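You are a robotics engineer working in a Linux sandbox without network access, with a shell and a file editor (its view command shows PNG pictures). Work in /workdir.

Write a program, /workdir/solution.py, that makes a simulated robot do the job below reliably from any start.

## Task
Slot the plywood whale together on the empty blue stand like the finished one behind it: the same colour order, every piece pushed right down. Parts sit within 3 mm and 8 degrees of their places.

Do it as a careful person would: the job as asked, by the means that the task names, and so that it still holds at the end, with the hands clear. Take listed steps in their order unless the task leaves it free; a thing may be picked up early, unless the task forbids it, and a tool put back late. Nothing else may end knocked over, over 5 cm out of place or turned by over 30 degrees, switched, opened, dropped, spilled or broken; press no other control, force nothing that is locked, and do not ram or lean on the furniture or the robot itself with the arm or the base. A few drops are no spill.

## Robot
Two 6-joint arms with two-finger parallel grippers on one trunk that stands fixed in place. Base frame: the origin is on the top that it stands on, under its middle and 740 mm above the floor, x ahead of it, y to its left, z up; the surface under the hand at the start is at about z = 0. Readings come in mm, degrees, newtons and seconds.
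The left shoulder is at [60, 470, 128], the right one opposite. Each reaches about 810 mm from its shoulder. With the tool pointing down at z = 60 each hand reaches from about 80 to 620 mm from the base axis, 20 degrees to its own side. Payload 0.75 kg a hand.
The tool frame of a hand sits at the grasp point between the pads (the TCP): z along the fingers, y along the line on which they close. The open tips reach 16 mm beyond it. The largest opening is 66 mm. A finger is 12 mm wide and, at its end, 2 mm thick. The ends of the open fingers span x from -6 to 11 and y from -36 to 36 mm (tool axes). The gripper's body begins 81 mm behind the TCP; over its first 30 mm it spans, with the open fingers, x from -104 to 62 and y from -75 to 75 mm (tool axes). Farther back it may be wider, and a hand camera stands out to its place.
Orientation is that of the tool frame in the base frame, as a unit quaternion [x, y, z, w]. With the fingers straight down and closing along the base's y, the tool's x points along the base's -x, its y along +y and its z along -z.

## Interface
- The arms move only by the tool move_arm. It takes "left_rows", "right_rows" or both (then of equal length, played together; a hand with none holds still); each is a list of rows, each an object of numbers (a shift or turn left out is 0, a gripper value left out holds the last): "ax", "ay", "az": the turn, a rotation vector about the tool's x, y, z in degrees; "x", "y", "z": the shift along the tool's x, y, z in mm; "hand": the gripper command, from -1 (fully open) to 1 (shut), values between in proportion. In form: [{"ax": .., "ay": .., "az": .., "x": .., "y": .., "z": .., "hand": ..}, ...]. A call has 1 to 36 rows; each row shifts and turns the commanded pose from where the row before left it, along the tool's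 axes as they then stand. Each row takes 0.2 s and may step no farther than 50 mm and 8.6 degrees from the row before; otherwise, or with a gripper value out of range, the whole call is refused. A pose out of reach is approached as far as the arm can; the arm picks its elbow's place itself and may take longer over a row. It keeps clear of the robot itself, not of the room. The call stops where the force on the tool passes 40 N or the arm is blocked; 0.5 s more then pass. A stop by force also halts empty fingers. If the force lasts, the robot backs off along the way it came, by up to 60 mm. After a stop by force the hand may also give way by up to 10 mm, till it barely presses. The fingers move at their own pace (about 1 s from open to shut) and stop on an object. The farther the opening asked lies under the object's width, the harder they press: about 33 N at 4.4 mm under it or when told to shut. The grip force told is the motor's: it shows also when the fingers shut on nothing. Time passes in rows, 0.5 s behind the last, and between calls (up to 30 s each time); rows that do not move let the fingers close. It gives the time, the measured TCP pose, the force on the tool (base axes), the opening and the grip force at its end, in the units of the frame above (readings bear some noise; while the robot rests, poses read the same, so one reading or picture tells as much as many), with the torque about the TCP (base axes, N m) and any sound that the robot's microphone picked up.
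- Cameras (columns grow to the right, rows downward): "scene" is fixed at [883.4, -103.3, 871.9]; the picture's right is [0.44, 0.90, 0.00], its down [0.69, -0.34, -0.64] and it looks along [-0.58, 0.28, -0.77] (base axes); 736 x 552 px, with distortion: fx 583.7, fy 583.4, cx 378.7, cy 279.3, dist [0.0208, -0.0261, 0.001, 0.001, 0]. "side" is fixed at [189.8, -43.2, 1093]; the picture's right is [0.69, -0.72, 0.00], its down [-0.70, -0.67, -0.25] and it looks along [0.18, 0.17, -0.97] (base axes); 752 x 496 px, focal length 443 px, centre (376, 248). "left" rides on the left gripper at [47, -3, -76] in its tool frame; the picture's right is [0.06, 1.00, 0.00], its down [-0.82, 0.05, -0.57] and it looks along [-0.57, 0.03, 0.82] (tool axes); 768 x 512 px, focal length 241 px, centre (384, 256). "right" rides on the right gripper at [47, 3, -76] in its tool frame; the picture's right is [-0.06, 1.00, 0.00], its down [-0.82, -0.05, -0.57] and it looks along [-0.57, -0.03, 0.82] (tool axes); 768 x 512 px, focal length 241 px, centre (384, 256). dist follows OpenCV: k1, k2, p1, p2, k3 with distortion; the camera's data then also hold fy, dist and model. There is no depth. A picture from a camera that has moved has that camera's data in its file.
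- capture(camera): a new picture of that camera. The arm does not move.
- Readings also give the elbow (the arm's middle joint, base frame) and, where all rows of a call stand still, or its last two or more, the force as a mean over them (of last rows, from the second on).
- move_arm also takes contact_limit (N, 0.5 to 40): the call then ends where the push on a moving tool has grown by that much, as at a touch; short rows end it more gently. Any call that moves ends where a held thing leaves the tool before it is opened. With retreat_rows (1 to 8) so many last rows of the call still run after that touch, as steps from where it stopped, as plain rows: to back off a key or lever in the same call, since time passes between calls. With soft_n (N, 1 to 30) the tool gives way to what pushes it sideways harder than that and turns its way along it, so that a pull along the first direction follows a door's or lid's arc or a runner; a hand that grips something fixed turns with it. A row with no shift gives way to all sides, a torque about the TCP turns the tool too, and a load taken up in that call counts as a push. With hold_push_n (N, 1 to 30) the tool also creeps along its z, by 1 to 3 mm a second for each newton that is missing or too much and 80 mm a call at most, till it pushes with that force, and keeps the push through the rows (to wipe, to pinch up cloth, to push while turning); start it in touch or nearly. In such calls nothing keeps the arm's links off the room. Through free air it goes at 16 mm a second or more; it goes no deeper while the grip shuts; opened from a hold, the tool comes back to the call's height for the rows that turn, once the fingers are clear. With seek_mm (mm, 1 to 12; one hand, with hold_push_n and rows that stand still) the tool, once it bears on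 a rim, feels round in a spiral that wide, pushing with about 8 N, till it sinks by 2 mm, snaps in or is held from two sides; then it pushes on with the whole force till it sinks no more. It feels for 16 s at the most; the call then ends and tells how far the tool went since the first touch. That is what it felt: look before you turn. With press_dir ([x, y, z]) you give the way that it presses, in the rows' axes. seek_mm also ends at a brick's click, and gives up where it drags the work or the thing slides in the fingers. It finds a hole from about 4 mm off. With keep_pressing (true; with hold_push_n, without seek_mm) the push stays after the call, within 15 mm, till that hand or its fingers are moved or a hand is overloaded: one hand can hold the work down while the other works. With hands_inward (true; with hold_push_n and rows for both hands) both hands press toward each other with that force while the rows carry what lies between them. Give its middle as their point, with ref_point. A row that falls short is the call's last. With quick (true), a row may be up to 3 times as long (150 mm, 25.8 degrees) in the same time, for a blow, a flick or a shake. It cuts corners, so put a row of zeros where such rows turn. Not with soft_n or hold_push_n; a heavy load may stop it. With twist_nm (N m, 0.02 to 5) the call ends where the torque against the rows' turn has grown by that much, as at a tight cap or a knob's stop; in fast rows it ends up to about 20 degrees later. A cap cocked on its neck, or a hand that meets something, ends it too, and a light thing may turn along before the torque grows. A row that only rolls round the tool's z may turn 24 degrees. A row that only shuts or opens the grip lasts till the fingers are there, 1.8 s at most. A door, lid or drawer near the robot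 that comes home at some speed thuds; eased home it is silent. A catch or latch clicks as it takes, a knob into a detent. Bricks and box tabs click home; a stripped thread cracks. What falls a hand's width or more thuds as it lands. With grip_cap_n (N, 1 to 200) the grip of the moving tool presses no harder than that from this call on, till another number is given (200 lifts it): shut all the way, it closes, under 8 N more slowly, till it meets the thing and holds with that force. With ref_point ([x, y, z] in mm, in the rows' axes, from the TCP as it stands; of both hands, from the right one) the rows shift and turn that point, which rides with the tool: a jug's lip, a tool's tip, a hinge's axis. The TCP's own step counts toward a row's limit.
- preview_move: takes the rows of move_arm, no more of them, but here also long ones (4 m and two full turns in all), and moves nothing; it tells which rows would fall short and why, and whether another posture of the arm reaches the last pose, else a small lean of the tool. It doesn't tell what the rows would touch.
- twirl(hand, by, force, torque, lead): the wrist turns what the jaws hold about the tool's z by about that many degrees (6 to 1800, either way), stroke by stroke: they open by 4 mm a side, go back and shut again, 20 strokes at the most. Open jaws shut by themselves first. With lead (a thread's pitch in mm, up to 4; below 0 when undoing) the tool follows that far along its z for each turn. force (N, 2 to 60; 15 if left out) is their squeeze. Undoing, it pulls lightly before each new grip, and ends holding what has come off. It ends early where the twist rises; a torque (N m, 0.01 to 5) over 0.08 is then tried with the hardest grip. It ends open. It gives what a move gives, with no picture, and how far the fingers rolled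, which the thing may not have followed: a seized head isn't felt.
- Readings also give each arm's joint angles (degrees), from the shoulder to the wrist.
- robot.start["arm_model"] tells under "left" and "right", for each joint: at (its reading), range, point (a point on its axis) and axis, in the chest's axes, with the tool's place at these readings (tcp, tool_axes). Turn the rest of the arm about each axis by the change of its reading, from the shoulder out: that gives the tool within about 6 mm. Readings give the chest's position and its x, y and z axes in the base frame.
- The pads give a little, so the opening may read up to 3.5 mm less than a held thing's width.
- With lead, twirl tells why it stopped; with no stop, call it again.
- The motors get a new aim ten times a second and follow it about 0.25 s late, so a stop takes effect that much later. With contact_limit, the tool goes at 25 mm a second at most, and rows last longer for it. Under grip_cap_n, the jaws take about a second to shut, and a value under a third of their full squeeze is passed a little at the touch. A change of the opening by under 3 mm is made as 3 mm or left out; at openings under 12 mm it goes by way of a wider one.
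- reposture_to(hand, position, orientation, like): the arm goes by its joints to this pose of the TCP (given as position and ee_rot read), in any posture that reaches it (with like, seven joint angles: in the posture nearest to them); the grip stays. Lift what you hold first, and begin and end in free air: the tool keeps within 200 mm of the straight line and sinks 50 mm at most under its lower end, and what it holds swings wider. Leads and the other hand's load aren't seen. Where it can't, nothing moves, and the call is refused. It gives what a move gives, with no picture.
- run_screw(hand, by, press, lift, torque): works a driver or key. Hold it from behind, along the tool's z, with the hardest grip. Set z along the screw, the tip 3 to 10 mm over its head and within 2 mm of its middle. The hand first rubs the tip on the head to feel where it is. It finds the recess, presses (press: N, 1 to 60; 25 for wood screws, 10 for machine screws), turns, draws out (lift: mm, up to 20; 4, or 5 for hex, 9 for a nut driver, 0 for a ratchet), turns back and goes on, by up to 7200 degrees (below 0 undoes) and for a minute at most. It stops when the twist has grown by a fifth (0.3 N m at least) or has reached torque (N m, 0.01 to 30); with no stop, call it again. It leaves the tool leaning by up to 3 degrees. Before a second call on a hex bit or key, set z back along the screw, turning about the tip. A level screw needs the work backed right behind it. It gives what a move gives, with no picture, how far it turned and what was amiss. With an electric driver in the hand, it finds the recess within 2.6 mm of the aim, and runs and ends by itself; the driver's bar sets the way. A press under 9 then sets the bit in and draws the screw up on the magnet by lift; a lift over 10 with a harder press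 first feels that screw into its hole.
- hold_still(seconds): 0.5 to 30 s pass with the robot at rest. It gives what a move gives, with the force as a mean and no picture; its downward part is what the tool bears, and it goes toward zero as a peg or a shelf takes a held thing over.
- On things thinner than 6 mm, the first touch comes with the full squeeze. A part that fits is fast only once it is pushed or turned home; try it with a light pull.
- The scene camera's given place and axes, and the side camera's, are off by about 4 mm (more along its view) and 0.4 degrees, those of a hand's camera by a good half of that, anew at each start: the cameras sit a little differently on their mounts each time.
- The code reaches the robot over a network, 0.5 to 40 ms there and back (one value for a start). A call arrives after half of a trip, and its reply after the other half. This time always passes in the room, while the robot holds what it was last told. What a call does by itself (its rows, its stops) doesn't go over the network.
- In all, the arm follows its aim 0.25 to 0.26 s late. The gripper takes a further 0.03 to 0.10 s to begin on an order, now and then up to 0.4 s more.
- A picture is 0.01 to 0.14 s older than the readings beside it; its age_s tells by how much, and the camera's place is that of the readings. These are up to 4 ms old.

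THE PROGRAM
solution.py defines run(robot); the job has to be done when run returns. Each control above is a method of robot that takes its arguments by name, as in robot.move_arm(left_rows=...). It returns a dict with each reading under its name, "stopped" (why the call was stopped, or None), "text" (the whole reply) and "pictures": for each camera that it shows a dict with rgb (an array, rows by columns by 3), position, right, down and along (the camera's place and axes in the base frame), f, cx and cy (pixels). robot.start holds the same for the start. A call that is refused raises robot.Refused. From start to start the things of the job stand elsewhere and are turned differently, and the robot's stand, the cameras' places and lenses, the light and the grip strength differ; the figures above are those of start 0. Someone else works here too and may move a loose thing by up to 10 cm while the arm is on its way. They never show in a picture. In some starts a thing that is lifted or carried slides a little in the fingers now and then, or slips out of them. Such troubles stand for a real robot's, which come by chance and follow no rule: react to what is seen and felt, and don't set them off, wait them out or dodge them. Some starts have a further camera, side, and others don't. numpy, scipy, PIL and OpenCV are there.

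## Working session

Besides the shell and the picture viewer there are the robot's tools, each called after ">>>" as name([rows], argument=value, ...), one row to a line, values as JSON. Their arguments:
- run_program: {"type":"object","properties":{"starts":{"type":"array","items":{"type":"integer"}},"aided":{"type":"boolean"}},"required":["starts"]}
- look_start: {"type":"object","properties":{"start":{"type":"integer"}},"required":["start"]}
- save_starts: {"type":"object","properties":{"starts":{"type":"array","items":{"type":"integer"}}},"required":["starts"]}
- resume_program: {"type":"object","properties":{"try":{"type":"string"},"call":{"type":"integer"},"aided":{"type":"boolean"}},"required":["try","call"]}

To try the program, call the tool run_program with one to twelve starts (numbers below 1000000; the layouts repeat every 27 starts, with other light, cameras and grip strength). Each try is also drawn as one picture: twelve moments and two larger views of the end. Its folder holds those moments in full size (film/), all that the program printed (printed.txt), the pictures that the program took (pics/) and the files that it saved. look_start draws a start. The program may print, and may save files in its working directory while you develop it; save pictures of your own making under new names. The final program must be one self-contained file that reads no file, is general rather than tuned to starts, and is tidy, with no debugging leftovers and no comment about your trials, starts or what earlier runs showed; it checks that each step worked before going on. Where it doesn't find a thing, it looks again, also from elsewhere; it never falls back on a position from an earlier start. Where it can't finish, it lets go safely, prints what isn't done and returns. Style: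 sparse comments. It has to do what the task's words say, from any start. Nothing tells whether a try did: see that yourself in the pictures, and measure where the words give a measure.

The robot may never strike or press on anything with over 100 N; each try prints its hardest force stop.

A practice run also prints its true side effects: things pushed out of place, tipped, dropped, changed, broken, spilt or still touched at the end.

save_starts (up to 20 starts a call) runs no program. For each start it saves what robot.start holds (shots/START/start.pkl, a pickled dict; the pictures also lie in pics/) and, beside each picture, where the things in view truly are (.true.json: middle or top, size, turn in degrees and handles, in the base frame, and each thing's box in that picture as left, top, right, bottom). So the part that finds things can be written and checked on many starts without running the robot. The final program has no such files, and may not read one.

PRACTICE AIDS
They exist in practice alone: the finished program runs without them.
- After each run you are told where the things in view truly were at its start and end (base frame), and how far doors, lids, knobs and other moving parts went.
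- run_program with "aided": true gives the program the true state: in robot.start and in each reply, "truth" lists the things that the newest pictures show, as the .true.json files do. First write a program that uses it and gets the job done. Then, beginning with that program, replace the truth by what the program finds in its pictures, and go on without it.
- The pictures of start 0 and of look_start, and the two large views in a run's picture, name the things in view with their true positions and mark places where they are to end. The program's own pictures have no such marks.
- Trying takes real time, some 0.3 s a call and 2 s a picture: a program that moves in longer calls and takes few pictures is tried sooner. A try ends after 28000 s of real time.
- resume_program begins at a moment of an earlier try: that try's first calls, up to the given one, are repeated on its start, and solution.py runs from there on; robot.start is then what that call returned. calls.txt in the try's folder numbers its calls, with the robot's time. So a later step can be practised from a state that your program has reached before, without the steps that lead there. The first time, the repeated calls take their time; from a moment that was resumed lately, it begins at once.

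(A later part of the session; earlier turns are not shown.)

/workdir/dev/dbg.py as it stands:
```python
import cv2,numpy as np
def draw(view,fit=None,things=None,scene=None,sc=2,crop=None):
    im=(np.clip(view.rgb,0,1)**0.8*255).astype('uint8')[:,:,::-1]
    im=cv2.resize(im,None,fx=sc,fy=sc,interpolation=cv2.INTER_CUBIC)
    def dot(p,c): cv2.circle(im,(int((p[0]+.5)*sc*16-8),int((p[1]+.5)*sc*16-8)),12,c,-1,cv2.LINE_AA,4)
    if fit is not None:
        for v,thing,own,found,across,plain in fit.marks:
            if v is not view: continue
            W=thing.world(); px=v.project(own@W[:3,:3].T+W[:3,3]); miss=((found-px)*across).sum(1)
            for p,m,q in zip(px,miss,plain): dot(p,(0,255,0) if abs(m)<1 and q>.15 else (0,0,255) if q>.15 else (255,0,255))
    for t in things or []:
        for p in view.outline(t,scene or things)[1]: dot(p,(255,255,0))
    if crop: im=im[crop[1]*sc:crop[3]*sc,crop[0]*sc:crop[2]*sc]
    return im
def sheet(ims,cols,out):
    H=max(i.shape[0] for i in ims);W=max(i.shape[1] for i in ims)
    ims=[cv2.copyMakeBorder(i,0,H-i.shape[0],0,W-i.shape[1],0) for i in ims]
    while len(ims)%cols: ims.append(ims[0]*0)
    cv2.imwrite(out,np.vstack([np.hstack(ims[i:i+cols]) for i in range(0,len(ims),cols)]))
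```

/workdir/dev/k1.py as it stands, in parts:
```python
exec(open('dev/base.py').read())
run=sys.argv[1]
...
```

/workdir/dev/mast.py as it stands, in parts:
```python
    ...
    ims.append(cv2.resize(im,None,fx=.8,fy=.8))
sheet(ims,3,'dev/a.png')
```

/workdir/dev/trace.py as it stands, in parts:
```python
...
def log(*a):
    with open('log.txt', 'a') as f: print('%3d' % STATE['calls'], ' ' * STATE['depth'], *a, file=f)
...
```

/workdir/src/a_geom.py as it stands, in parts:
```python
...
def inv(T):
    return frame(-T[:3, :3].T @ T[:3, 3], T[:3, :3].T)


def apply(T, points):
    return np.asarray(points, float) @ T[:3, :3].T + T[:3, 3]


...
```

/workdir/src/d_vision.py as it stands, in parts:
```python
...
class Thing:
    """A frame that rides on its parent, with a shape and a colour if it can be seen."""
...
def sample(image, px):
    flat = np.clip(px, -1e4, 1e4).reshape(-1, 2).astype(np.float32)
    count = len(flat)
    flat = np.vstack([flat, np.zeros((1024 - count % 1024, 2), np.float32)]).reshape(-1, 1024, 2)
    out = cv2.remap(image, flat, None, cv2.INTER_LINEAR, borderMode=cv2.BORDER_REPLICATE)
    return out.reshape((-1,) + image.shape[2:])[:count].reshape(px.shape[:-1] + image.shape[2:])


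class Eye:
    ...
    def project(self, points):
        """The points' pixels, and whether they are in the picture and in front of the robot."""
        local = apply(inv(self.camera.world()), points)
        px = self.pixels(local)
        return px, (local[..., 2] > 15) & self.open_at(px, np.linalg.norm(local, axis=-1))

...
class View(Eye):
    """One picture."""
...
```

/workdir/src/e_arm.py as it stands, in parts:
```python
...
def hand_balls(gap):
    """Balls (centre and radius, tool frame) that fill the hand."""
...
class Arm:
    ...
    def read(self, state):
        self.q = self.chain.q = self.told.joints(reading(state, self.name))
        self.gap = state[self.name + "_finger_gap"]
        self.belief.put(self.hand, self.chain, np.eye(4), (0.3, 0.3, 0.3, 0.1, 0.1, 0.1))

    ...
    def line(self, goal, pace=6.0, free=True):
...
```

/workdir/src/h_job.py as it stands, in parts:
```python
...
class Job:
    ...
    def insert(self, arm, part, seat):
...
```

```bash
cd /workdir; ls runs; head -120 runs/009_start3/log.txt | cut -c1-190
```

```text
002_start1
004_start0
005_start2
006_start0
007_start17
007_start3
008_start17
008_start22
008_start3
009_start17
009_start3
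  0  park left
  1    > l 22 free miss [ 0.8 -0.6 -0.3] [ 0.24  0.27 -0.14 -0.14  0.05  0.24] gap 66.0 F [ 4. -1.  4.] q [  5 -35 115   0  80   0]
  1  park right
  2    > r 19 free miss [-0.6  0.7  0.3] [ 0.43 -0.05 -0.05 -0.31  0.16  0.31] gap 66.0 F [3. 1. 2.] q [  5 -35 115   0  80   0]
  2  calibrate left
  3    > l 25 free miss [ 0.4 -0.6 -2.4] [ 0.22  0.29  0.04 -0.28 -0.28  0.22] gap 66.0 F [-5.  2. -1.] q [ 16  -1 107  28  71  92]
  4    look l 0.2s chi 5 sta 1.00/48 ora 0.79/90 yel 0.89/61 blu 0.70/84 spo 0.95/55
  6    > l 64 free miss [-1.4 -1.  -1.3] [ 0.16 -0.02  0.42 -0.3  -0.6   0.43] gap 66.0 F [-0. -5.  3.] q [  91   45   35  -20   61 -152]
  7    look l 0.2s chi 4 bod 0.49/81 red 0.75/67 gre 0.92/76 pur 0.79/34 tai 0.66/83
  8    > l 1 free miss [-0.2 -0.2 -6.8] [-0.03  0.04  1.06  0.04 -0.68  0.07] gap 66.0 F [-0. -1. -2.] q [  91   45   35  -20   60 -152]
  9    look l 0.1s chi 2 bod 0.60/83 red 0.65/65 gre 0.89/80 pur 0.80/35 tai 0.60/87
 10    > l 2 free miss [1.3 1.3 4.5] [-0.09 -0.13 -0.63  0.07  0.75 -0.45] gap 66.0 F [ 1.  2. -4.] q [  91   45   34  -19   62 -153]
 11    look l 0.1s chi 1 bod 0.48/115 red 0.62/58 gre 0.91/70 pur 0.81/32 tai 0.72/83
 12    > l 1 free miss [ 0.9  1.6 -7.7] [-0.04 -0.15  1.41 -0.17 -0.33  0.29] gap 66.0 F [ 0. 16. -5.] q [  91   45   36  -20   61 -152]
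 13    look l 0.1s chi 0 bod 0.43/89 red 0.76/63 gre 0.88/76 pur 0.91/33 tai 0.65/80
 14    > l 2 free miss [-0.1 -2.3  6.6] [ 0.    0.77 -2.4   0.16  0.85 -0.5 ] gap 66.0 F [ 0. 17. -5.] q [  91   46   32  -19   62 -153]
 15    look l 0.1s chi 0 bod 0.39/102 red 0.83/60 gre 0.94/72 pur 0.94/33 tai 0.72/83
 15  park left
 17    > l 47 free miss [0.7 1.6 1.5] [-0.91  0.21 -0.43  0.64  0.27 -1.14] gap 66.0 F [ 5. -1.  4.] q [  4 -35 115   1  80  -1]
 17  calibrate right
 18    > r 19 free miss [-0.8 -1.5 -1.3] [-0.26  0.12  0.29 -0.09  0.23  0.22] gap 66.0 F [1. 1. 2.] q [ 25 -20 130  37  94  43]
 19    look r 0.3s chi 5 bod 0.51/231 red 0.54/80 ora 1.00/8 gre 0.78/55 pur 0.56/48 tai 0.71/90
 20    > r 24 free miss [-0.1  0.9 -1.1] [ 0.16  0.31 -0.54 -0.69  0.24  0.2 ] gap 66.0 F [ -7. -11.  -1.] q [ 56  43  52  31  50 121]
 21    look r 0.3s chi 3 sta 0.94/117 ora 0.57/116 yel 0.83/106 blu 0.62/73
 22    > r 1 free miss [ 4.4 -1.  -1.2] [-0.38  0.43 -0.58 -0.02  0.19 -0.04] gap 66.0 F [ 6.  8. -2.] q [ 55  43  52  32  50 121]
 23    look r 0.1s chi 2 sta 0.99/123 ora 0.57/121 yel 0.86/107 blu 0.58/77
 24    > r 1 free miss [-0.6 -0.4  2.9] [-0.02 -0.33  0.17  0.22  0.03  0.14] gap 66.0 F [10. 14.  1.] q [ 55  42  52  32  50 121]
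 25    look r 0.1s chi 1 sta 0.97/124 ora 0.57/117 yel 0.86/105 blu 0.56/73
 26    > r 1 free miss [-0.6  1.   0.7] [ 0.07  0.02 -0.04  0.2  -0.16 -0.19] gap 66.0 F [ -8. -11.  -2.] q [ 56  43  52  32  49 121]
 27    look r 0.1s chi 1 sta 0.96/121 ora 0.58/120 yel 0.84/105 blu 0.64/70
 28    > r 1 free miss [-1.6 -1.4 -3.8] [-0.02 -0.04  0.59  0.26  0.17 -0.23] gap 66.0 F [10. 13.  0.] q [ 55  43  53  32  50 121]
 29    look r 0.1s chi 1 sta 0.97/124 ora 0.64/122 yel 0.91/90 blu 0.62/80
 29  park right
 30    > r 32 free miss [-0.5 -0.4 -0.1] [-0.35 -0.3   0.28  0.33 -0.28 -0.01] gap 66.0 F [4. 1. 3.] q [  5 -35 115   0  80   0]
 30  plan body
 30   0.4s [('left', '10@10,111', None)]
 30  pick left body
 30   grip 22.0
 31    gap 21.6 0.1
 32    > l 29 free miss [ 3.2  0.9 -2. ] [-0.42 -0.01  0.41  0.03 -0.42  0.03] gap 21.6 F [-1.  8. -0.] q [80 12 87  1 70  7]
 33    look l 0.2s chi 12 sta 1.00/204 bod 0.93/270 gre 0.58/24 tai 0.50/26
 33   take left body
 34     > l 5 free miss [-0.8  0.6 -0.9] [ 0.11  0.11 -0.02 -0.06  0.25 -0.06] gap 21.6 F [ 0. -1.  3.] q [80 14 89  1 67  7]
 35     > l 4 free miss [-1.3  1.   0.8] [ 0.15 -0.06 -0.12 -0.05  0.52 -0.06] gap 21.6 F [-0. -1.  3.] q [80 15 89  1 65  7]
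 36     > l 1 free miss [-1.  -1.5 -2.3] [ 0.18  0.36 -0.07 -0.08 -0.28  0.32] gap 21.6 F [-0. -2.  3.] q [80 15 89  1 65  7]
 37     > l 1 free miss [-1.9  1.7 -0.7] [ 0.21 -0.04  0.12 -0.05  0.41 -0.16] gap 21.6 F [ 1. -8. -2.] q [80 15 90  1 65  7]
 38     > l 1 free miss [ 0.5 -2.   2.9] [-0.02 -0.04 -0.45  0.    0.02 -0.16] gap 21.6 F [-2.  7. -2.] q [80 15 89  1 65  7]
 39     > l 1 free miss [-0.6 -0.8  0.2] [ 0.14 -0.02  0.02 -0.12 -0.23  0.04] gap 21.6 F [ 0. -1.  2.] q [80 15 89  1 65  7]
 39    grip 0.0
 40     gap 5.2 22.1
 41    > l 6 push miss [ 0.5 -2.  -0.7] [-0.05  0.16 -0.05  0.06 -0.52  0.11] gap 5.2 F [ 0. -1. -5.] q [80 14 87  1 68  7]
 42    > l 4 free miss [ 0.6 -1.1 -0.2] [-0.04  0.25 -0.32 -0.03  0.08  0.09] gap 5.2 F [ 1. -2. -6.] q [80 13 82  1 74  7]
 42  grip 66.0
 43   gap 66.0 0.0
 44   > l 23 free miss [ 1.9  0.8 -1.5] [-0.29 -0.1   0.38  0.14 -0.19 -0.14] gap 5.2 F [ 1. -3. -4.] q [73  2 64 -3 67 88]
 45   > r 29 free miss [-3.5  0.3 -0.3] [ 0.34 -0.28  0.41  0.26 -0.13  0.06] gap 66.0 F [-2. -3. -6.] q [ 61  -8  69  12  88 -74]
 45  SHOW body
 46   look r 0.1s chi 21 sta 0.99/92 bod 0.50/653
 47   > l 13 free miss [-1.7  0.3 -3.1] [ 0.14 -0.16  0.69  0.05 -0.31  0.02] gap 5.2 F [ 0.  1. -1.] q [ 77   4  77 -25  59  78]
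 48   > r 17 free miss [0.3 2.1 0.1] [ 0.06  0.1   0.06  0.34 -0.48 -0.2 ] gap 66.0 F [0. 0. 2.] q [ 42   1  76  31  84 -44]
 48  SHOW body
 49   look r 0.1s chi 8 sta 1.00/116 bod 0.81/604 blu 0.83/12
 49  insert left body
 50    > l 32 free miss [1.2 0.1 2.9] [-0.15  0.21 -0.9   0.06  0.79 -0.  ] gap 5.2 F [-6. 11. -4.] q [ 60  31  57   9  85 -46]
 50   watch right body
 52     > r 41 free miss [ 2.9 -2.7  0.5] [-0.41 -0.28  0.33 -0.24 -0.11 -0.04] gap 66.0 F [-11.  -9.   2.] q [ 39  56  47  54 105  86]
 54    look r l 0.2s chi 34 sta 0.68/397 bod 0.89/571 red 0.92/25 blu 0.85/61 gre 0.72/25
 54         body off [ 0.03 -3.31 40.41 -0.01 -0.52 -0.01] sd [0.47 0.26 0.41 0.21 0.18 0.11] in left hand [ 11.36   0.82 114.15 179.14  -0.16 -15.89]
 55    > l 5 free miss [ 0.9 -2.   1.6] [ 0.01  0.32 -0.81  0.03  0.24  0.18] gap 5.2 F [  8. -14.   2.] q [ 60  30  61   9  81 -47]
 56    > l 3 free miss [-0.5  0.1 -0.9] [ 0.07 -0.16  0.45 -0.05 -0.41  0.11] gap 5.2 F [  8. -14.   1.] q [ 60  30  63   9  80 -47]
 57    > l 1 free miss [-0.1  0.5 -1. ] [-0.05 -0.27  0.68  0.12 -0.59 -0.58] gap 5.2 F [ 4. -6.  7.] q [ 60  30  64  10  79 -48]
 59    look r l 0.1s chi 9 sta 0.55/320 bod 0.78/838 red 1.00/16 blu 0.83/63 gre 0.67/30
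 59         body off [ 0.94  0.03 18.31 -0.18  0.17 -0.59] sd [0.4  0.22 0.36 0.19 0.16 0.1 ] in left hand [ 11.59   0.85 113.57 179.15  -0.19 -15.92]
 60    > l 1 free miss [-0.1  0.9  1.3] [-0.12 -0.13 -0.02  0.22  0.27 -0.03] gap 5.2 F [-3.  6.  0.] q [ 60  30  63  10  79 -47]
 61    > l 1 free miss [0.3 0.3 1.3] [-0.02 -0.13 -0.04 -0.05  0.07  0.08] gap 5.2 F [-1.  4.  3.] q [ 60  30  63   9  79 -47]
 62    > l 1 free miss [0.4 0.3 1.3] [-0.04 -0.11 -0.08 -0.04  0.1  -0.09] gap 5.2 F [0. 1. 5.] q [ 60  30  63   9  79 -47]
 63    > l 1 free miss [ 0.7 -0.   1.3] [-0.04 -0.11 -0.06 -0.06 -0.04  0.06] gap 5.2 F [ 1. -0.  8.] q [ 60  30  63   9  79 -47]
 64    > l 1 free miss [0.2 0.1 1.3] [-0.05 -0.19  0.09  0.07 -0.1  -0.14] gap 5.2 F [-4.  9.  4.] q [ 60  30  63  10  79 -47]
 65    > l 4 push miss [ 3.2 -1.5  8.7] [-0.26 -0.23 -1.19  0.08  0.52  0.18] gap 5.6 F [ 1.  1. 18.] q [ 60  30  64  10  78 -47]
 66    look r 0.1s chi 12 sta 0.89/168 bod 0.69/591 red 1.00/18 blu 0.68/60
 66         body off [-1.67 -2.12 18.43  0.8   0.13  0.27] sd [0.43 0.76 0.35 0.49 0.21 0.23] in left hand [  12.5    -1.45  111.88 -178.05    0.16   16.63]
 67    > l 6 push miss [-0.  -2.1 18.4] [ 0.07 -1.47 -0.89  0.06  0.5   0.4 ] gap 5.6 F [ 4. -6. 10.] q [ 60  28  67   9  74 -47]
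 68    look r 0.1s chi 2 sta 0.90/167 bod 0.86/600 red 1.00/18 blu 0.73/60
 68         body off [-3.2  -1.33 18.24 -0.2   0.32  0.11] sd [0.37 0.49 0.32 0.34 0.17 0.2 ] in left hand [  14.13   -3.03  111.88 -176.9     0.05   18.11]
 69    > l 7 push miss [-1.2 -4.5  8.6] [ 0.29 -0.28 -1.05  0.17  0.3   0.46] gap 5.6 F [ 0. -1. 14.] q [ 60  28  70   9  71 -47]
 70    look r 0.1s chi 2 sta 0.88/162 bod 0.35/617 red 0.76/17 blu 0.75/61
 70         body off [-3.44 -0.81  6.8  -0.39  0.3   0.01] sd [0.65 0.87 1.2  0.54 0.33 0.38] in left hand [  16.9    -3.31  111.14 -176.68   -0.15   18.95]
 71    > l 5 push miss [ 1.1 -4.5  9.7] [ 0.02 -0.2  -1.38  0.3   0.45  0.19] gap 5.6 F [ 0.  0. 17.] q [ 60  28  70  10  70 -48]
 72    look r 0.2s chi 0 sta 0.88/156 red 0.76/17 blu 0.76/62
 72         body off [-5.93 -3.35  2.85 -0.55  1.    0.15] sd [5.74 1.48 2.02 1.45 3.02 0.76] in left hand [  16.91   -3.31  111.11 -176.67   -0.16   18.96]
 72   grip 14.0
 73    gap 14.4 0.1
 74    > l 6 free miss [-2.2 -1.6 -0. ] [ 0.35 -0.14  0.25 -0.13 -0.41  0.45] gap 14.4 F [ 1. -1. -5.] q [ 60  26  68  10  75 -47]
 76    look r l 0.3s chi 5 sta 0.68/325 red 0.71/17 blu 0.83/63 gre 0.74/31 tai 0.53/15
 76         body off [0. 0. 0. 0. 0. 0.] sd [0.4  0.2  3.2  1.2  0.15 0.2 ] in stand 
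 76  plan purple
 76   0.2s [('right', '50@-0,64', None), ('left', '50@-18,48', array([194., -21., 304.,   1.,   0., -70.]))]
 76  pick right purple
 76   grip 22.0
 77    gap 22.0 0.0
 79    > r 57 free miss [ 0.2 -1.5  0.5] [-0.03 -0.17  0.15 -0.24  0.13 -0.  ] gap 22.0 F [-0. -1. -2.] q [  58   19  103   22  103 -152]
 80    look r 0.2s chi 15 red 0.91/94 gre 0.57/134 pur 0.92/106
 80   take right purple
 81     > r 6 free miss [-0.5 -1.  -0. ] [ 0.02 -0.37  0.41 -0.07 -0.35 -0.02] gap 22.0 F [ 5.  7. -2.] q [  60   18  108   22   98 -153]
 82     > r 4 free miss [0.7 0.3 1.7] [-0.06 -0.14 -0.21 -0.04  0.29 -0.11] gap 22.0 F [2. 3. 1.] q [  60   18  110   23   96 -153]
 83     > r 1 free miss [-0.3  0.2  0.7] [-0.04 -0.07  0.01  0.18  0.07  0.11] gap 22.0 F [1. 0. 3.] q [  61   18  110   23   96 -153]
 83    grip 0.0
 84     gap 5.2 21.6
 85    > r 6 push miss [ 0.  -0.7  0.7] [-0.01 -0.08  0.01 -0.09  0.21 -0.12] gap 5.2 F [ 0.  0. -5.] q [  61   16  109   23  100 -151]
 86    > r 4 free miss [-0.1 -1.5  0.8] [-0.02 -0.17  0.14 -0.15  0.22 -0.3 ] gap 5.2 F [-0. -1. -4.] q [  61   13  107   23  105 -149]
 86  grip 66.0
 87   gap 65.6 0.1
 87  park left
 88    > l 28 free miss [-1.1  0.2  2.6] [ 0.2  -0.15 -0.4  -0.27  0.51  0.31] gap 65.6 F [ 5. -1.  4.] q [  5 -35 115   0  81   0]
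 89   > r 19 free miss [-0.4 -0.5  2.1] [ 0.01 -0.28  0.06  0.02 -0.14  0.07] gap 5.2 F [-1. -2. -4.] q [  55    7   73   35   78 -132]
 90   > l 25 free miss [-0.4 -3.1 -2.7] [ 0.42  0.57 -0.43 -0.46 -0.03  0.57] gap 65.6 F [-6.  8. -7.] q [55 12 57 27 84 -4]
 90  SHOW purple
 91   look l 0.2s chi 7 sta 0.79/139 red 0.98/55 pur 0.69/177 tai 0.86/22
 92   > r 16 free miss [ 1.   0.2 -0.5] [-0.09  0.15 -0.08  0.06  0.03 -0.31] gap 5.2 F [0. 1. 2.] q [  46   17   83   73  105 -153]
 93   > l 28 free miss [ 0.4  0.7 -0.2] [-0.12 -0.11  0.14  0.19 -0.03 -0.25] gap 65.6 F [ 1. -8.  4.] q [ 87   3  77 -22  66 -78]
```

```bash
cd /workdir; cat > dev/m.py <<'E'
import sys,cv2,numpy as np,os,glob
# m.py run cols scale [crop] prefixes...
run=sys.argv[1]; cols=int(sys.argv[2]); sc=float(sys.argv[3]); fs=sys.argv[4:]; crop=None
ims=[]
for a in fs:
    if ',' in a: crop=list(map(int,a.split(','))); continue
    for f in sorted(glob.glob(f'runs/{run}/ov/{a}*.jpg') if not a.startswith('p') else glob.glob(f'runs/{run}/pics/{a[1:]}*.png')):
        im=cv2.imread(f); k=1 if a.startswith('p') else 1.5
        if crop: im=im[int(crop[1]*k):int(crop[3]*k),int(crop[0]*k):int(crop[2]*k)]
        im=cv2.resize(im,None,fx=sc/k,fy=sc/k,interpolation=cv2.INTER_CUBIC if sc>k else cv2.INTER_AREA)
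        cv2.putText(im,os.path.basename(f)[:-4],(4,16),0,0.55,(0,0,255),2); ims.append(im)
H=max(i.shape[0] for i in ims);W=max(i.shape[1] for i in ims)
ims=[cv2.copyMakeBorder(i,0,H-i.shape[0],0,W-i.shape[1],0) for i in ims]
while len(ims)%cols: ims.append(ims[0]*0)
cv2.imwrite('dev/a.png',np.vstack([np.hstack(ims[i:i+cols]) for i in range(0,len(ims),cols)]))
E
python3 dev/m.py 009_start3 2 1.5 100,0,668,330 046 049 059 068 076_r; grep -E "SHOW" runs/009_start*/log.txt | awk '{print $1,$2,$4}' | tr '\n' ';' | sed 's/runs.009_start//g; s/.log.txt//g'; grep -B1 -A22 "insert .* body" runs/009_start17/log.txt | cut -c1-170 | tail -19
```

```text
17: 40 body;17: 43 body;17: 85 purple;17: 89 purple;17:127 SHOW ;17:130 SHOW ;17:172 SHOW ;17:177 SHOW ;17:218 SHOW ;17:221 SHOW ;17:278 SHOW ;17:281 SHOW ;17:337 SHOW ;17:340 SHOW ;17:381 SHOW ;17:385 SHOW ;17:388 SHOW ;17:442 SHOW ;17:445 SHOW ;17:448 SHOW ;3: 45 body;3: 48 body;3: 90 purple;3: 93 purple;3:147 SHOW ;3:150 SHOW ;3:188 SHOW ;3:191 SHOW ;3:232 SHOW ;3:235 SHOW ;3:277 SHOW ;3:280 SHOW ;3:322 SHOW ;3:325 SHOW ;3:363 SHOW ;3:366 SHOW ;3:369 SHOW ;3:408 SHOW ;3:412 SHOW ;3:415 SHOW ; 50    look r l 0.4s chi 28 sta 0.64/463 bod 0.71/442
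 50         body off [ 2.84  2.78 33.73  0.8  -0.46 -0.03] sd [0.35 0.38 0.35 0.25 0.21 0.14] in left hand [  14.54   -0.14  119.07 -179.25    0.12   16.34]
 51    > l 3 free miss [ 0.2  0.1 -0.2] [ 0.07  0.01  0.03 -0.24 -0.02  0.21] gap 5.3 F [ 1. -1.  1.] q [71 26 69 -2 78 -2]
 52    > l 3 free miss [-0.7 -0.9 -0.8] [ 0.06 -0.04  0.24  0.14 -0.44  0.18] gap 5.3 F [ 2. -4.  1.] q [71 26 70 -1 76 -2]
 53    > l 1 free miss [0.3 0.2 1.1] [-0.02 -0.14  0.03 -0.04 -0.01 -0.02] gap 5.3 F [ 0. -2.  2.] q [71 26 70 -1 76 -3]
 55    look r l 0.2s chi 20 sta 0.53/373 bod 0.72/490
 55         body off [ 1.02  0.23 21.61 -0.02  0.06  0.02] sd [0.32 0.32 0.35 0.21 0.19 0.13] in left hand [ 14.93  -0.2  118.84 179.23  -0.11 -16.32]
 56    > l 1 free miss [-0.3  1.1  1.3] [ 0.04 -0.37  0.35 -0.13 -0.11  0.07] gap 5.3 F [-0. -2.  2.] q [71 26 71 -1 75 -2]
 57    > l 1 free miss [ 0.1  1.  -0.9] [-0.02 -0.08  0.28 -0.09 -0.08  0.01] gap 5.3 F [-3.  8. -3.] q [71 26 71 -1 76 -3]
 58    > l 1 free miss [-0.7  0.2 -1. ] [ 0.02  0.24 -0.24  0.13  0.41 -0.42] gap 5.3 F [-3.  9. -3.] q [71 26 70 -1 76 -3]
 59    > l 1 free miss [ 1.4 -0.4  0.5] [-0.16  0.1  -0.26  0.06  0.06 -0.17] gap 5.3 F [  4. -11.   0.] q [71 26 70 -1 76 -3]
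 60    > l 1 free miss [1.3 0.5 1.4] [-0.18 -0.23  0.14  0.1  -0.17 -0.2 ] gap 5.3 F [  6. -13.   1.] q [71 26 71 -1 75 -3]
 61    > l 4 push miss [ 1.1 -1.2  7. ] [ 0.04 -0.28 -0.81 -0.32  0.53  0.3 ] gap 5.3 F [-1.  4. 10.] q [71 26 71 -2 75 -2]
 62    look r 0.2s chi 4 bod 0.93/303
 62         body off [ 0.43 -1.1  17.63 -0.83 -0.6   0.27] sd [0.59 0.64 0.38 0.29 0.21 0.3 ] in left hand [ 17.4   -0.42 115.83 178.52  -0.12 -18.06]
 63    > l 6 push miss [ 1.3 -1.6 17.7] [-0.08 -1.3  -1.08 -0.03  0.76 -0.04] gap 5.3 F [-2.  6. 14.] q [70 25 73  0 71 -3]
 64    look r 0.2s chi 1 bod 0.93/301
 64         body off [-0.62 -0.93 18.14 -0.29 -0.61  0.33] sd [0.77 0.81 0.35 0.32 0.21 0.36] in left hand [ 21.82  -0.57 114.59 177.94  -0.59 -21.5 ]
 65    > l 7 push miss [ 0.8 -2.4 19.9] [ 0.08 -1.6  -0.97 -0.25  0.51  0.07] gap 5.3 F [ 0.  1. 18.] q [70 23 76  0 67 -4]
```

View /workdir/dev/a.png

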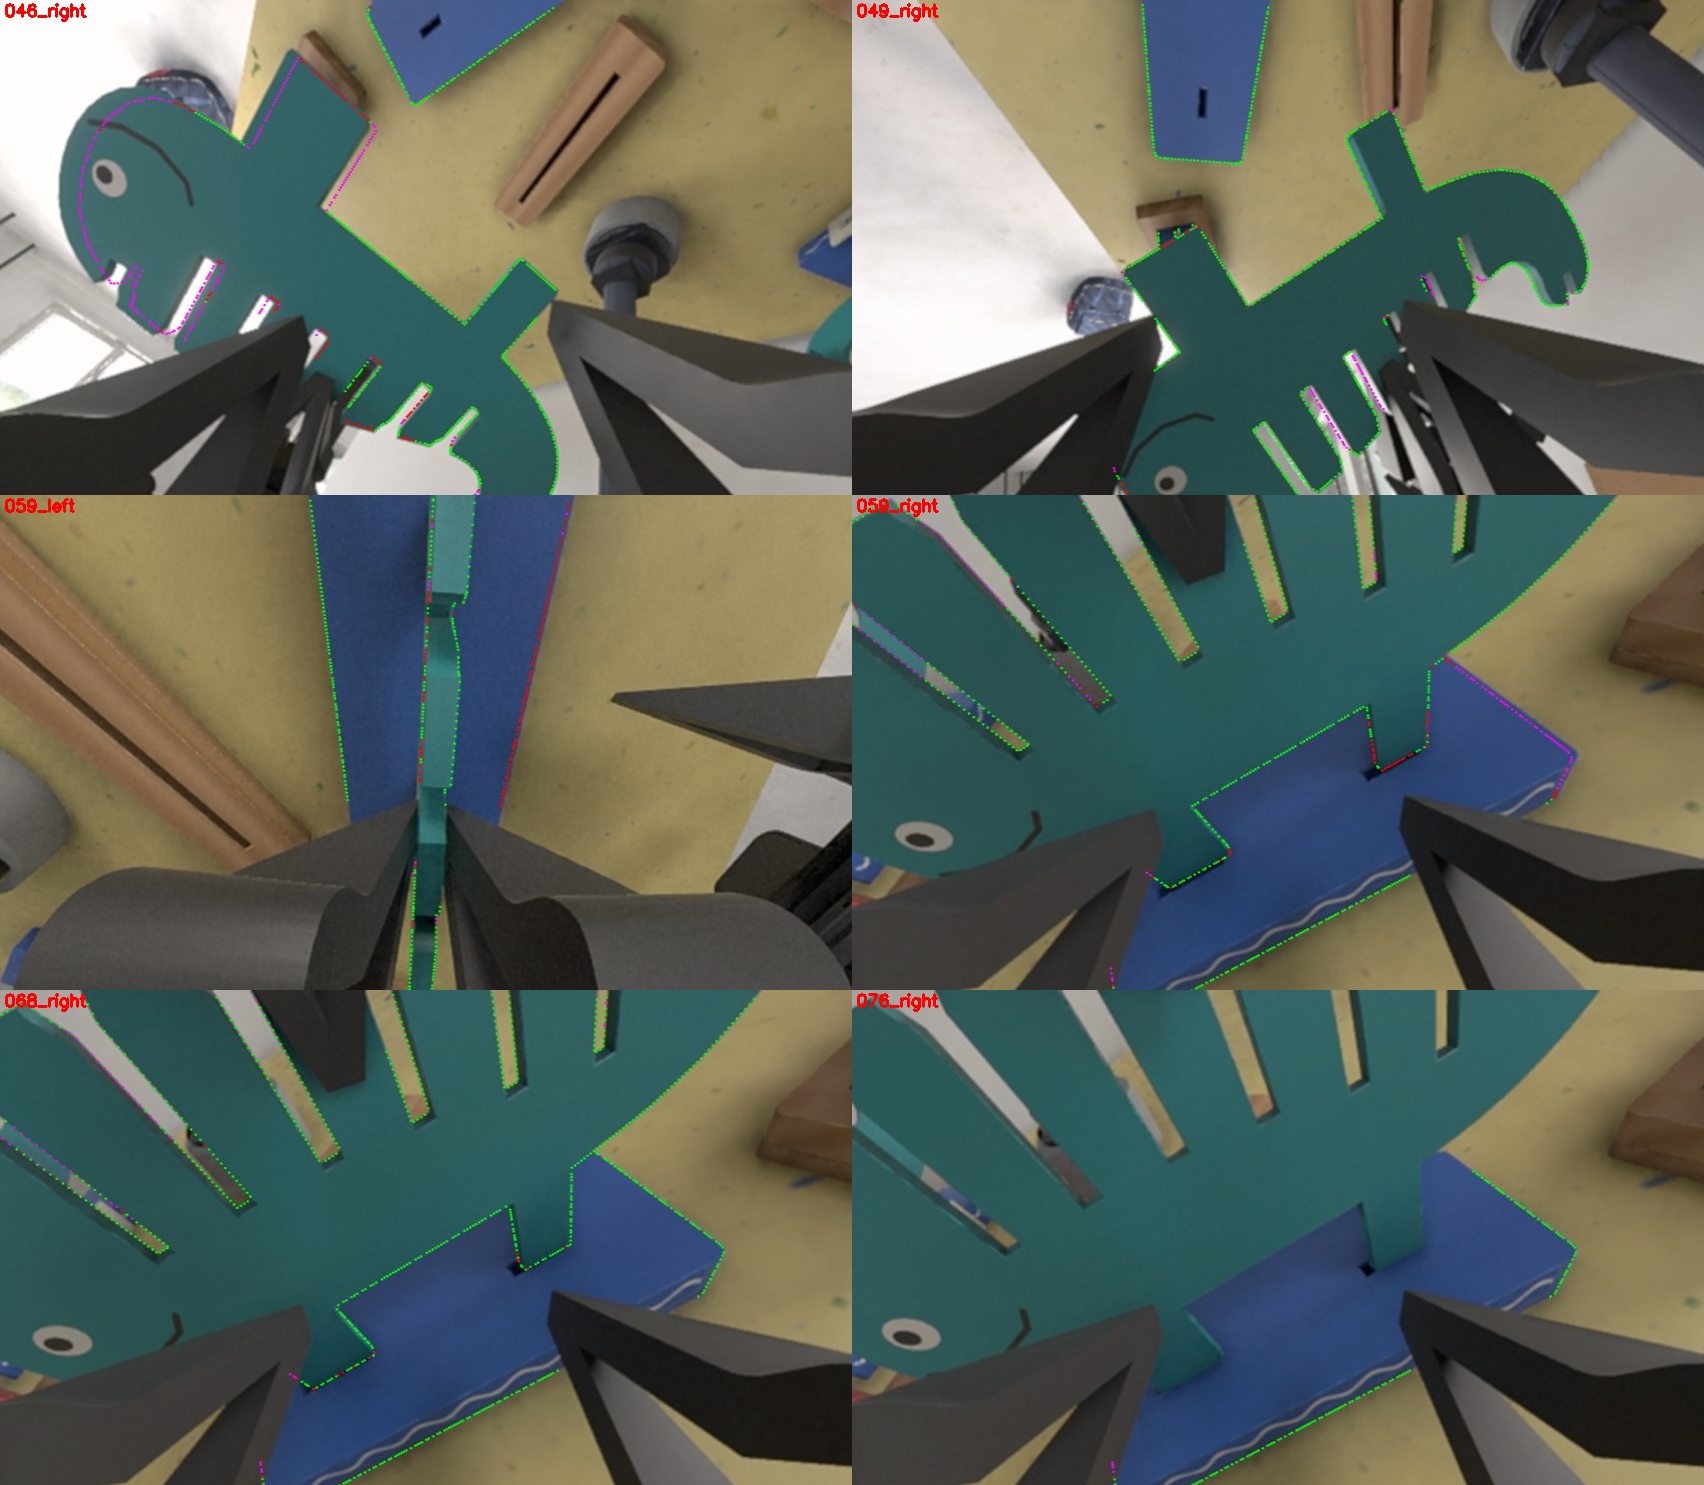

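```bash
cd /workdir; cat > dev/base.py <<'E'
import sys,pickle,time,glob,os,re; sys.path.insert(0,'/workdir/dev'); import tab
exec(''.join(open(f).read() for f in sorted(glob.glob('/workdir/src/[a-h]_*.py')))); exec(open('/workdir/dev/trace.py').read())
from PIL import Image
from dbg import sheet
class Rec:
    def __init__(s,run):
        s.dir=f'/workdir/runs/{run}'; s.log,s.shots,s.start,s.balance=pickle.load(open(s.dir+'/rec.pkl','rb'))[:4]; s.text=open(s.dir+'/log.txt').read()
    def picture(s,call,cam):
        for c in range(call,call-4,-1):
            if cam in s.log[c-1][3]:
                p=dict(s.log[c-1][3][cam]); p['rgb']=np.array(Image.open(f'{s.dir}/pics/{c:03d}_{cam}.png').convert('RGB')); return p
    def shot(s,call): return next(x for x in s.shots if x[0]==call)
    def view(s,call,cam):
        _,cams,C,W,A,part=s.shot(call)
        balls=np.vstack([np.c_[apply(T,hand_balls(max(g,6))[:,:3]),hand_balls(max(g,6))[:,3]] for q,g,T in A.values()])
        return View(s.picture(call,cam),Thing(cam,pose=C[cam]),balls,s.balance[cam]),W
    def shows(s): return [(int(a)+1,b) for a,b in re.findall(r'(\d+) +SHOW (\w+)',s.text)]
def rect(v,T,x0,x1,z0,z1,sc,y=0,flat=False,grid=10):
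    X,Z=np.meshgrid(np.arange(x0,x1,1/sc)+.5/sc,np.arange(z1,z0,-1/sc)-.5/sc)
    px=v.project(apply(T,np.stack([X,Z,X*0+y] if flat else [X,X*0+y,Z],-1)))[0]
    im=(np.clip(sample(v.rgb,px),0,1)**.7*255).astype('uint8')[:,:,::-1].copy(); o=im.copy()
    for x in range(int(np.ceil(x0/grid))*grid,x1,grid): cv2.line(o,(int((x-x0)*sc),0),(int((x-x0)*sc),9999),(0,0,0),1); cv2.putText(im,str(x),(int((x-x0)*sc)+2,12),0,.4,(0,0,255))
    for z in range(int(np.ceil(z0/grid))*grid,z1,grid): cv2.line(o,(0,int((z1-z)*sc)),(9999,int((z1-z)*sc)),(0,0,0),1); cv2.putText(im,str(z),(2,int((z1-z)*sc)-2),0,.4,(0,0,255))
    return cv2.addWeighted(im,.75,o,.25,0)
E
cat > dev/s1.py <<'E'
exec(open('dev/base.py').read())
ims=[]
for run in ('009_start3','009_start17'):
    R=Rec(run)
    done=set()
    for call,name in R.shows():
        if name not in ('spout','tail','purple','red') or (name in done and name in ('purple','red')) or (name in ('purple','red') and run.endswith('17')): continue
        done.add(name); cam=R.shot(call)[1][0]; v,W=R.view(call,cam); T=W[name]; y=3*np.sign(inv(T)@v.camera.pose)[1,3]
        im=rect(v,T,-50,50,-10,80,5,y); cv2.putText(im,f'{run[-2:]} {call}',(30,30),0,.6,(255,0,0),2); ims.append(im)
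sheet(ims[:12],4,'dev/a.png')
E
timeout 100 python3 dev/s1.py
```

```text
Traceback (most recent call last):
  File "/workdir/dev/s1.py", line 8, in <module>
    done.add(name); cam=R.shot(call)[1][0]; v,W=R.view(call,cam); T=W[name]; y=3*np.sign(inv(T)@v.camera.pose)[1,3]
                                                ~~~~~~^^^^^^^^^^
  File "<string>", line 16, in view
  File "<string>", line 11, in picture
FileNotFoundError: [Errno 2] No such file or directory: '/workdir/runs/009_start3/pics/091_left.png'
```

View /workdir/dev/a.png

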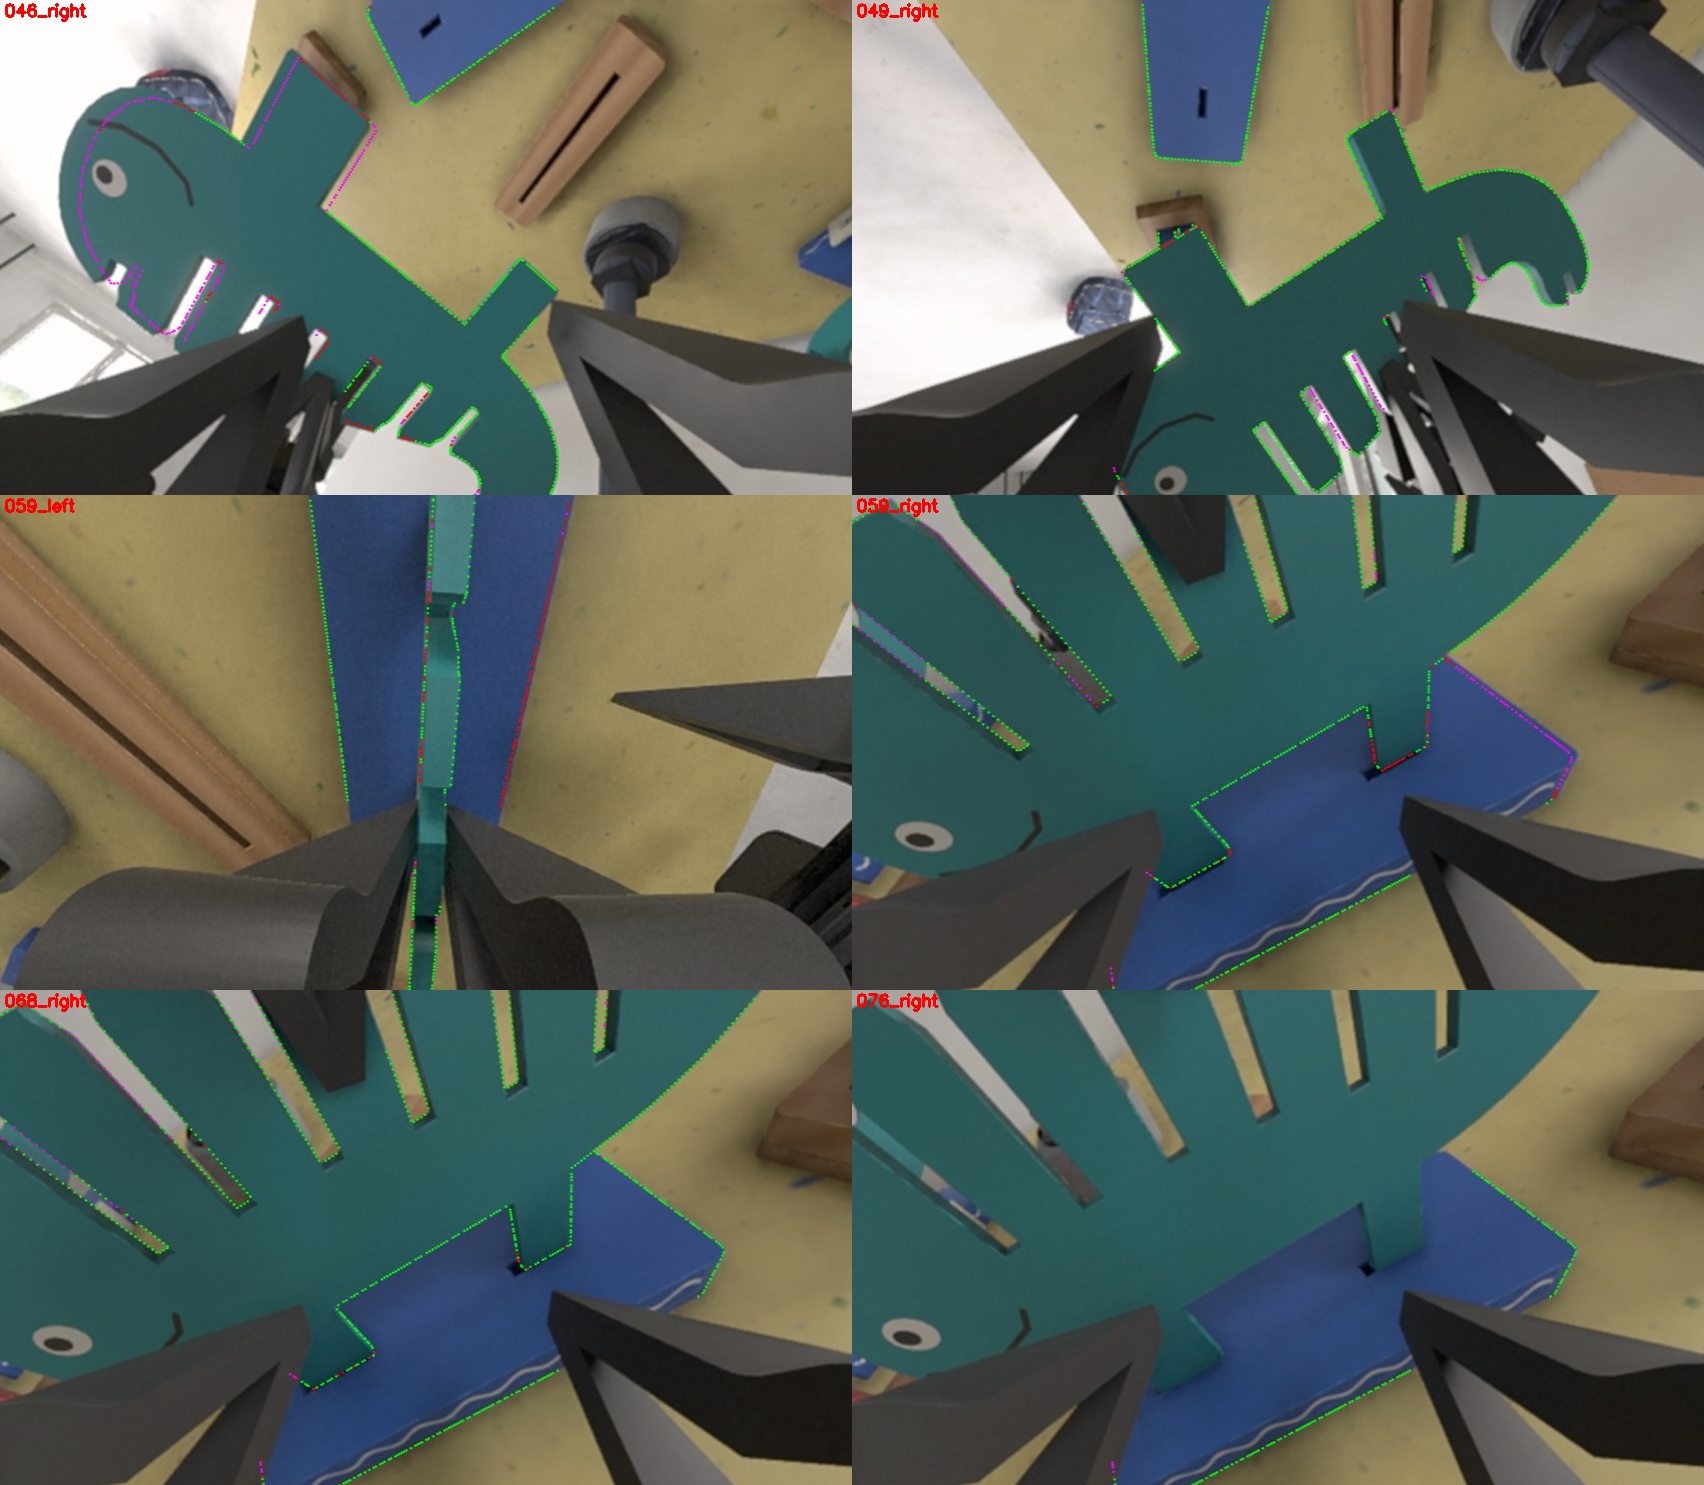

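```bash
cd /workdir; ls; wc -l src/*.py dev/*.py; cat dev/build.sh dev/watchdog.py; ls runs runs/009_start3 runs/009_start3/pics | head -80
```

```text
__pycache__
dev
pics
runs
shots
solution.py
src
start0
    53 src/a_geom.py
   103 src/b_shape.py
    55 src/c_kit.py
   309 src/d_vision.py
   305 src/e_arm.py
    22 src/f_table.py
    85 src/g_plan.py
   235 src/h_job.py
    39 dev/ba.py
    24 dev/base.py
    17 dev/colstat.py
    19 dev/dbg.py
    18 dev/exp1.py
    29 dev/exp2.py
    22 dev/exp3.py
    38 dev/exp4.py
    24 dev/k1.py
    43 dev/k2.py
     8 dev/k3.py
    21 dev/k4.py
    63 dev/lib0.py
    53 dev/lib1.py
    15 dev/m.py
     9 dev/mast.py
    21 dev/mock.py
    10 dev/mock0.py
    15 dev/mont.py
    10 dev/s1.py
     8 dev/sheet.py
    18 dev/t1.py
    26 dev/t2.py
    34 dev/t3.py
    16 dev/t4.py
    13 dev/t5.py
    15 dev/tab.py
    94 dev/trace.py
    10 dev/watchdog.py
    13 dev/zoom.py
  1912 total
#!/bin/bash
# build.sh seconds files...
cd /workdir; T=$1; shift; cat "$@" dev/watchdog.py | sed "s/WATCHDOG/$T/" > solution.py; python3 -m py_compile solution.py && wc -l solution.py; grep -n "while " solution.py


import faulthandler, sys
_run = run
def run(robot):
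    faulthandler.dump_traceback_later(WATCHDOG, exit=True, file=sys.__stderr__)
    try:
        _run(robot)
    finally:
        faulthandler.cancel_dump_traceback_later()
runs:
002_start1
004_start0
005_start2
006_start0
007_start17
007_start3
008_start17
008_start22
008_start3
009_start17
009_start3

runs/009_start3:
calls.txt
film
film.png
log.txt
ov
pics
printed.txt
rec.pkl
solution.py

runs/009_start3/pics:
000_left.json
000_left.png
000_right.json
000_right.png
000_scene.json
000_scene.png
000_side.json
000_side.png
006_left.json
006_left.png
011_left.json
011_left.png
013_left.json
013_left.png
015_left.json
015_left.png
017_left.json
017_left.png
019_left.json
019_left.png
025_right.json
025_right.png
028_right.json
028_right.png
030_right.json
030_right.png
032_right.json
032_right.png
034_right.json
034_right.png
036_right.json
036_right.png
042_left.json
042_left.png
059_right.json
059_right.png
063_right.json
063_right.png
069_right.json
069_right.png
070_left.json
070_left.png
074_right.json
074_right.png
075_left.json
075_left.png
083_right.json
083_right.png
086_right.json
086_right.png
088_right.json
088_right.png
090_right.json
090_right.png
094_right.json
```

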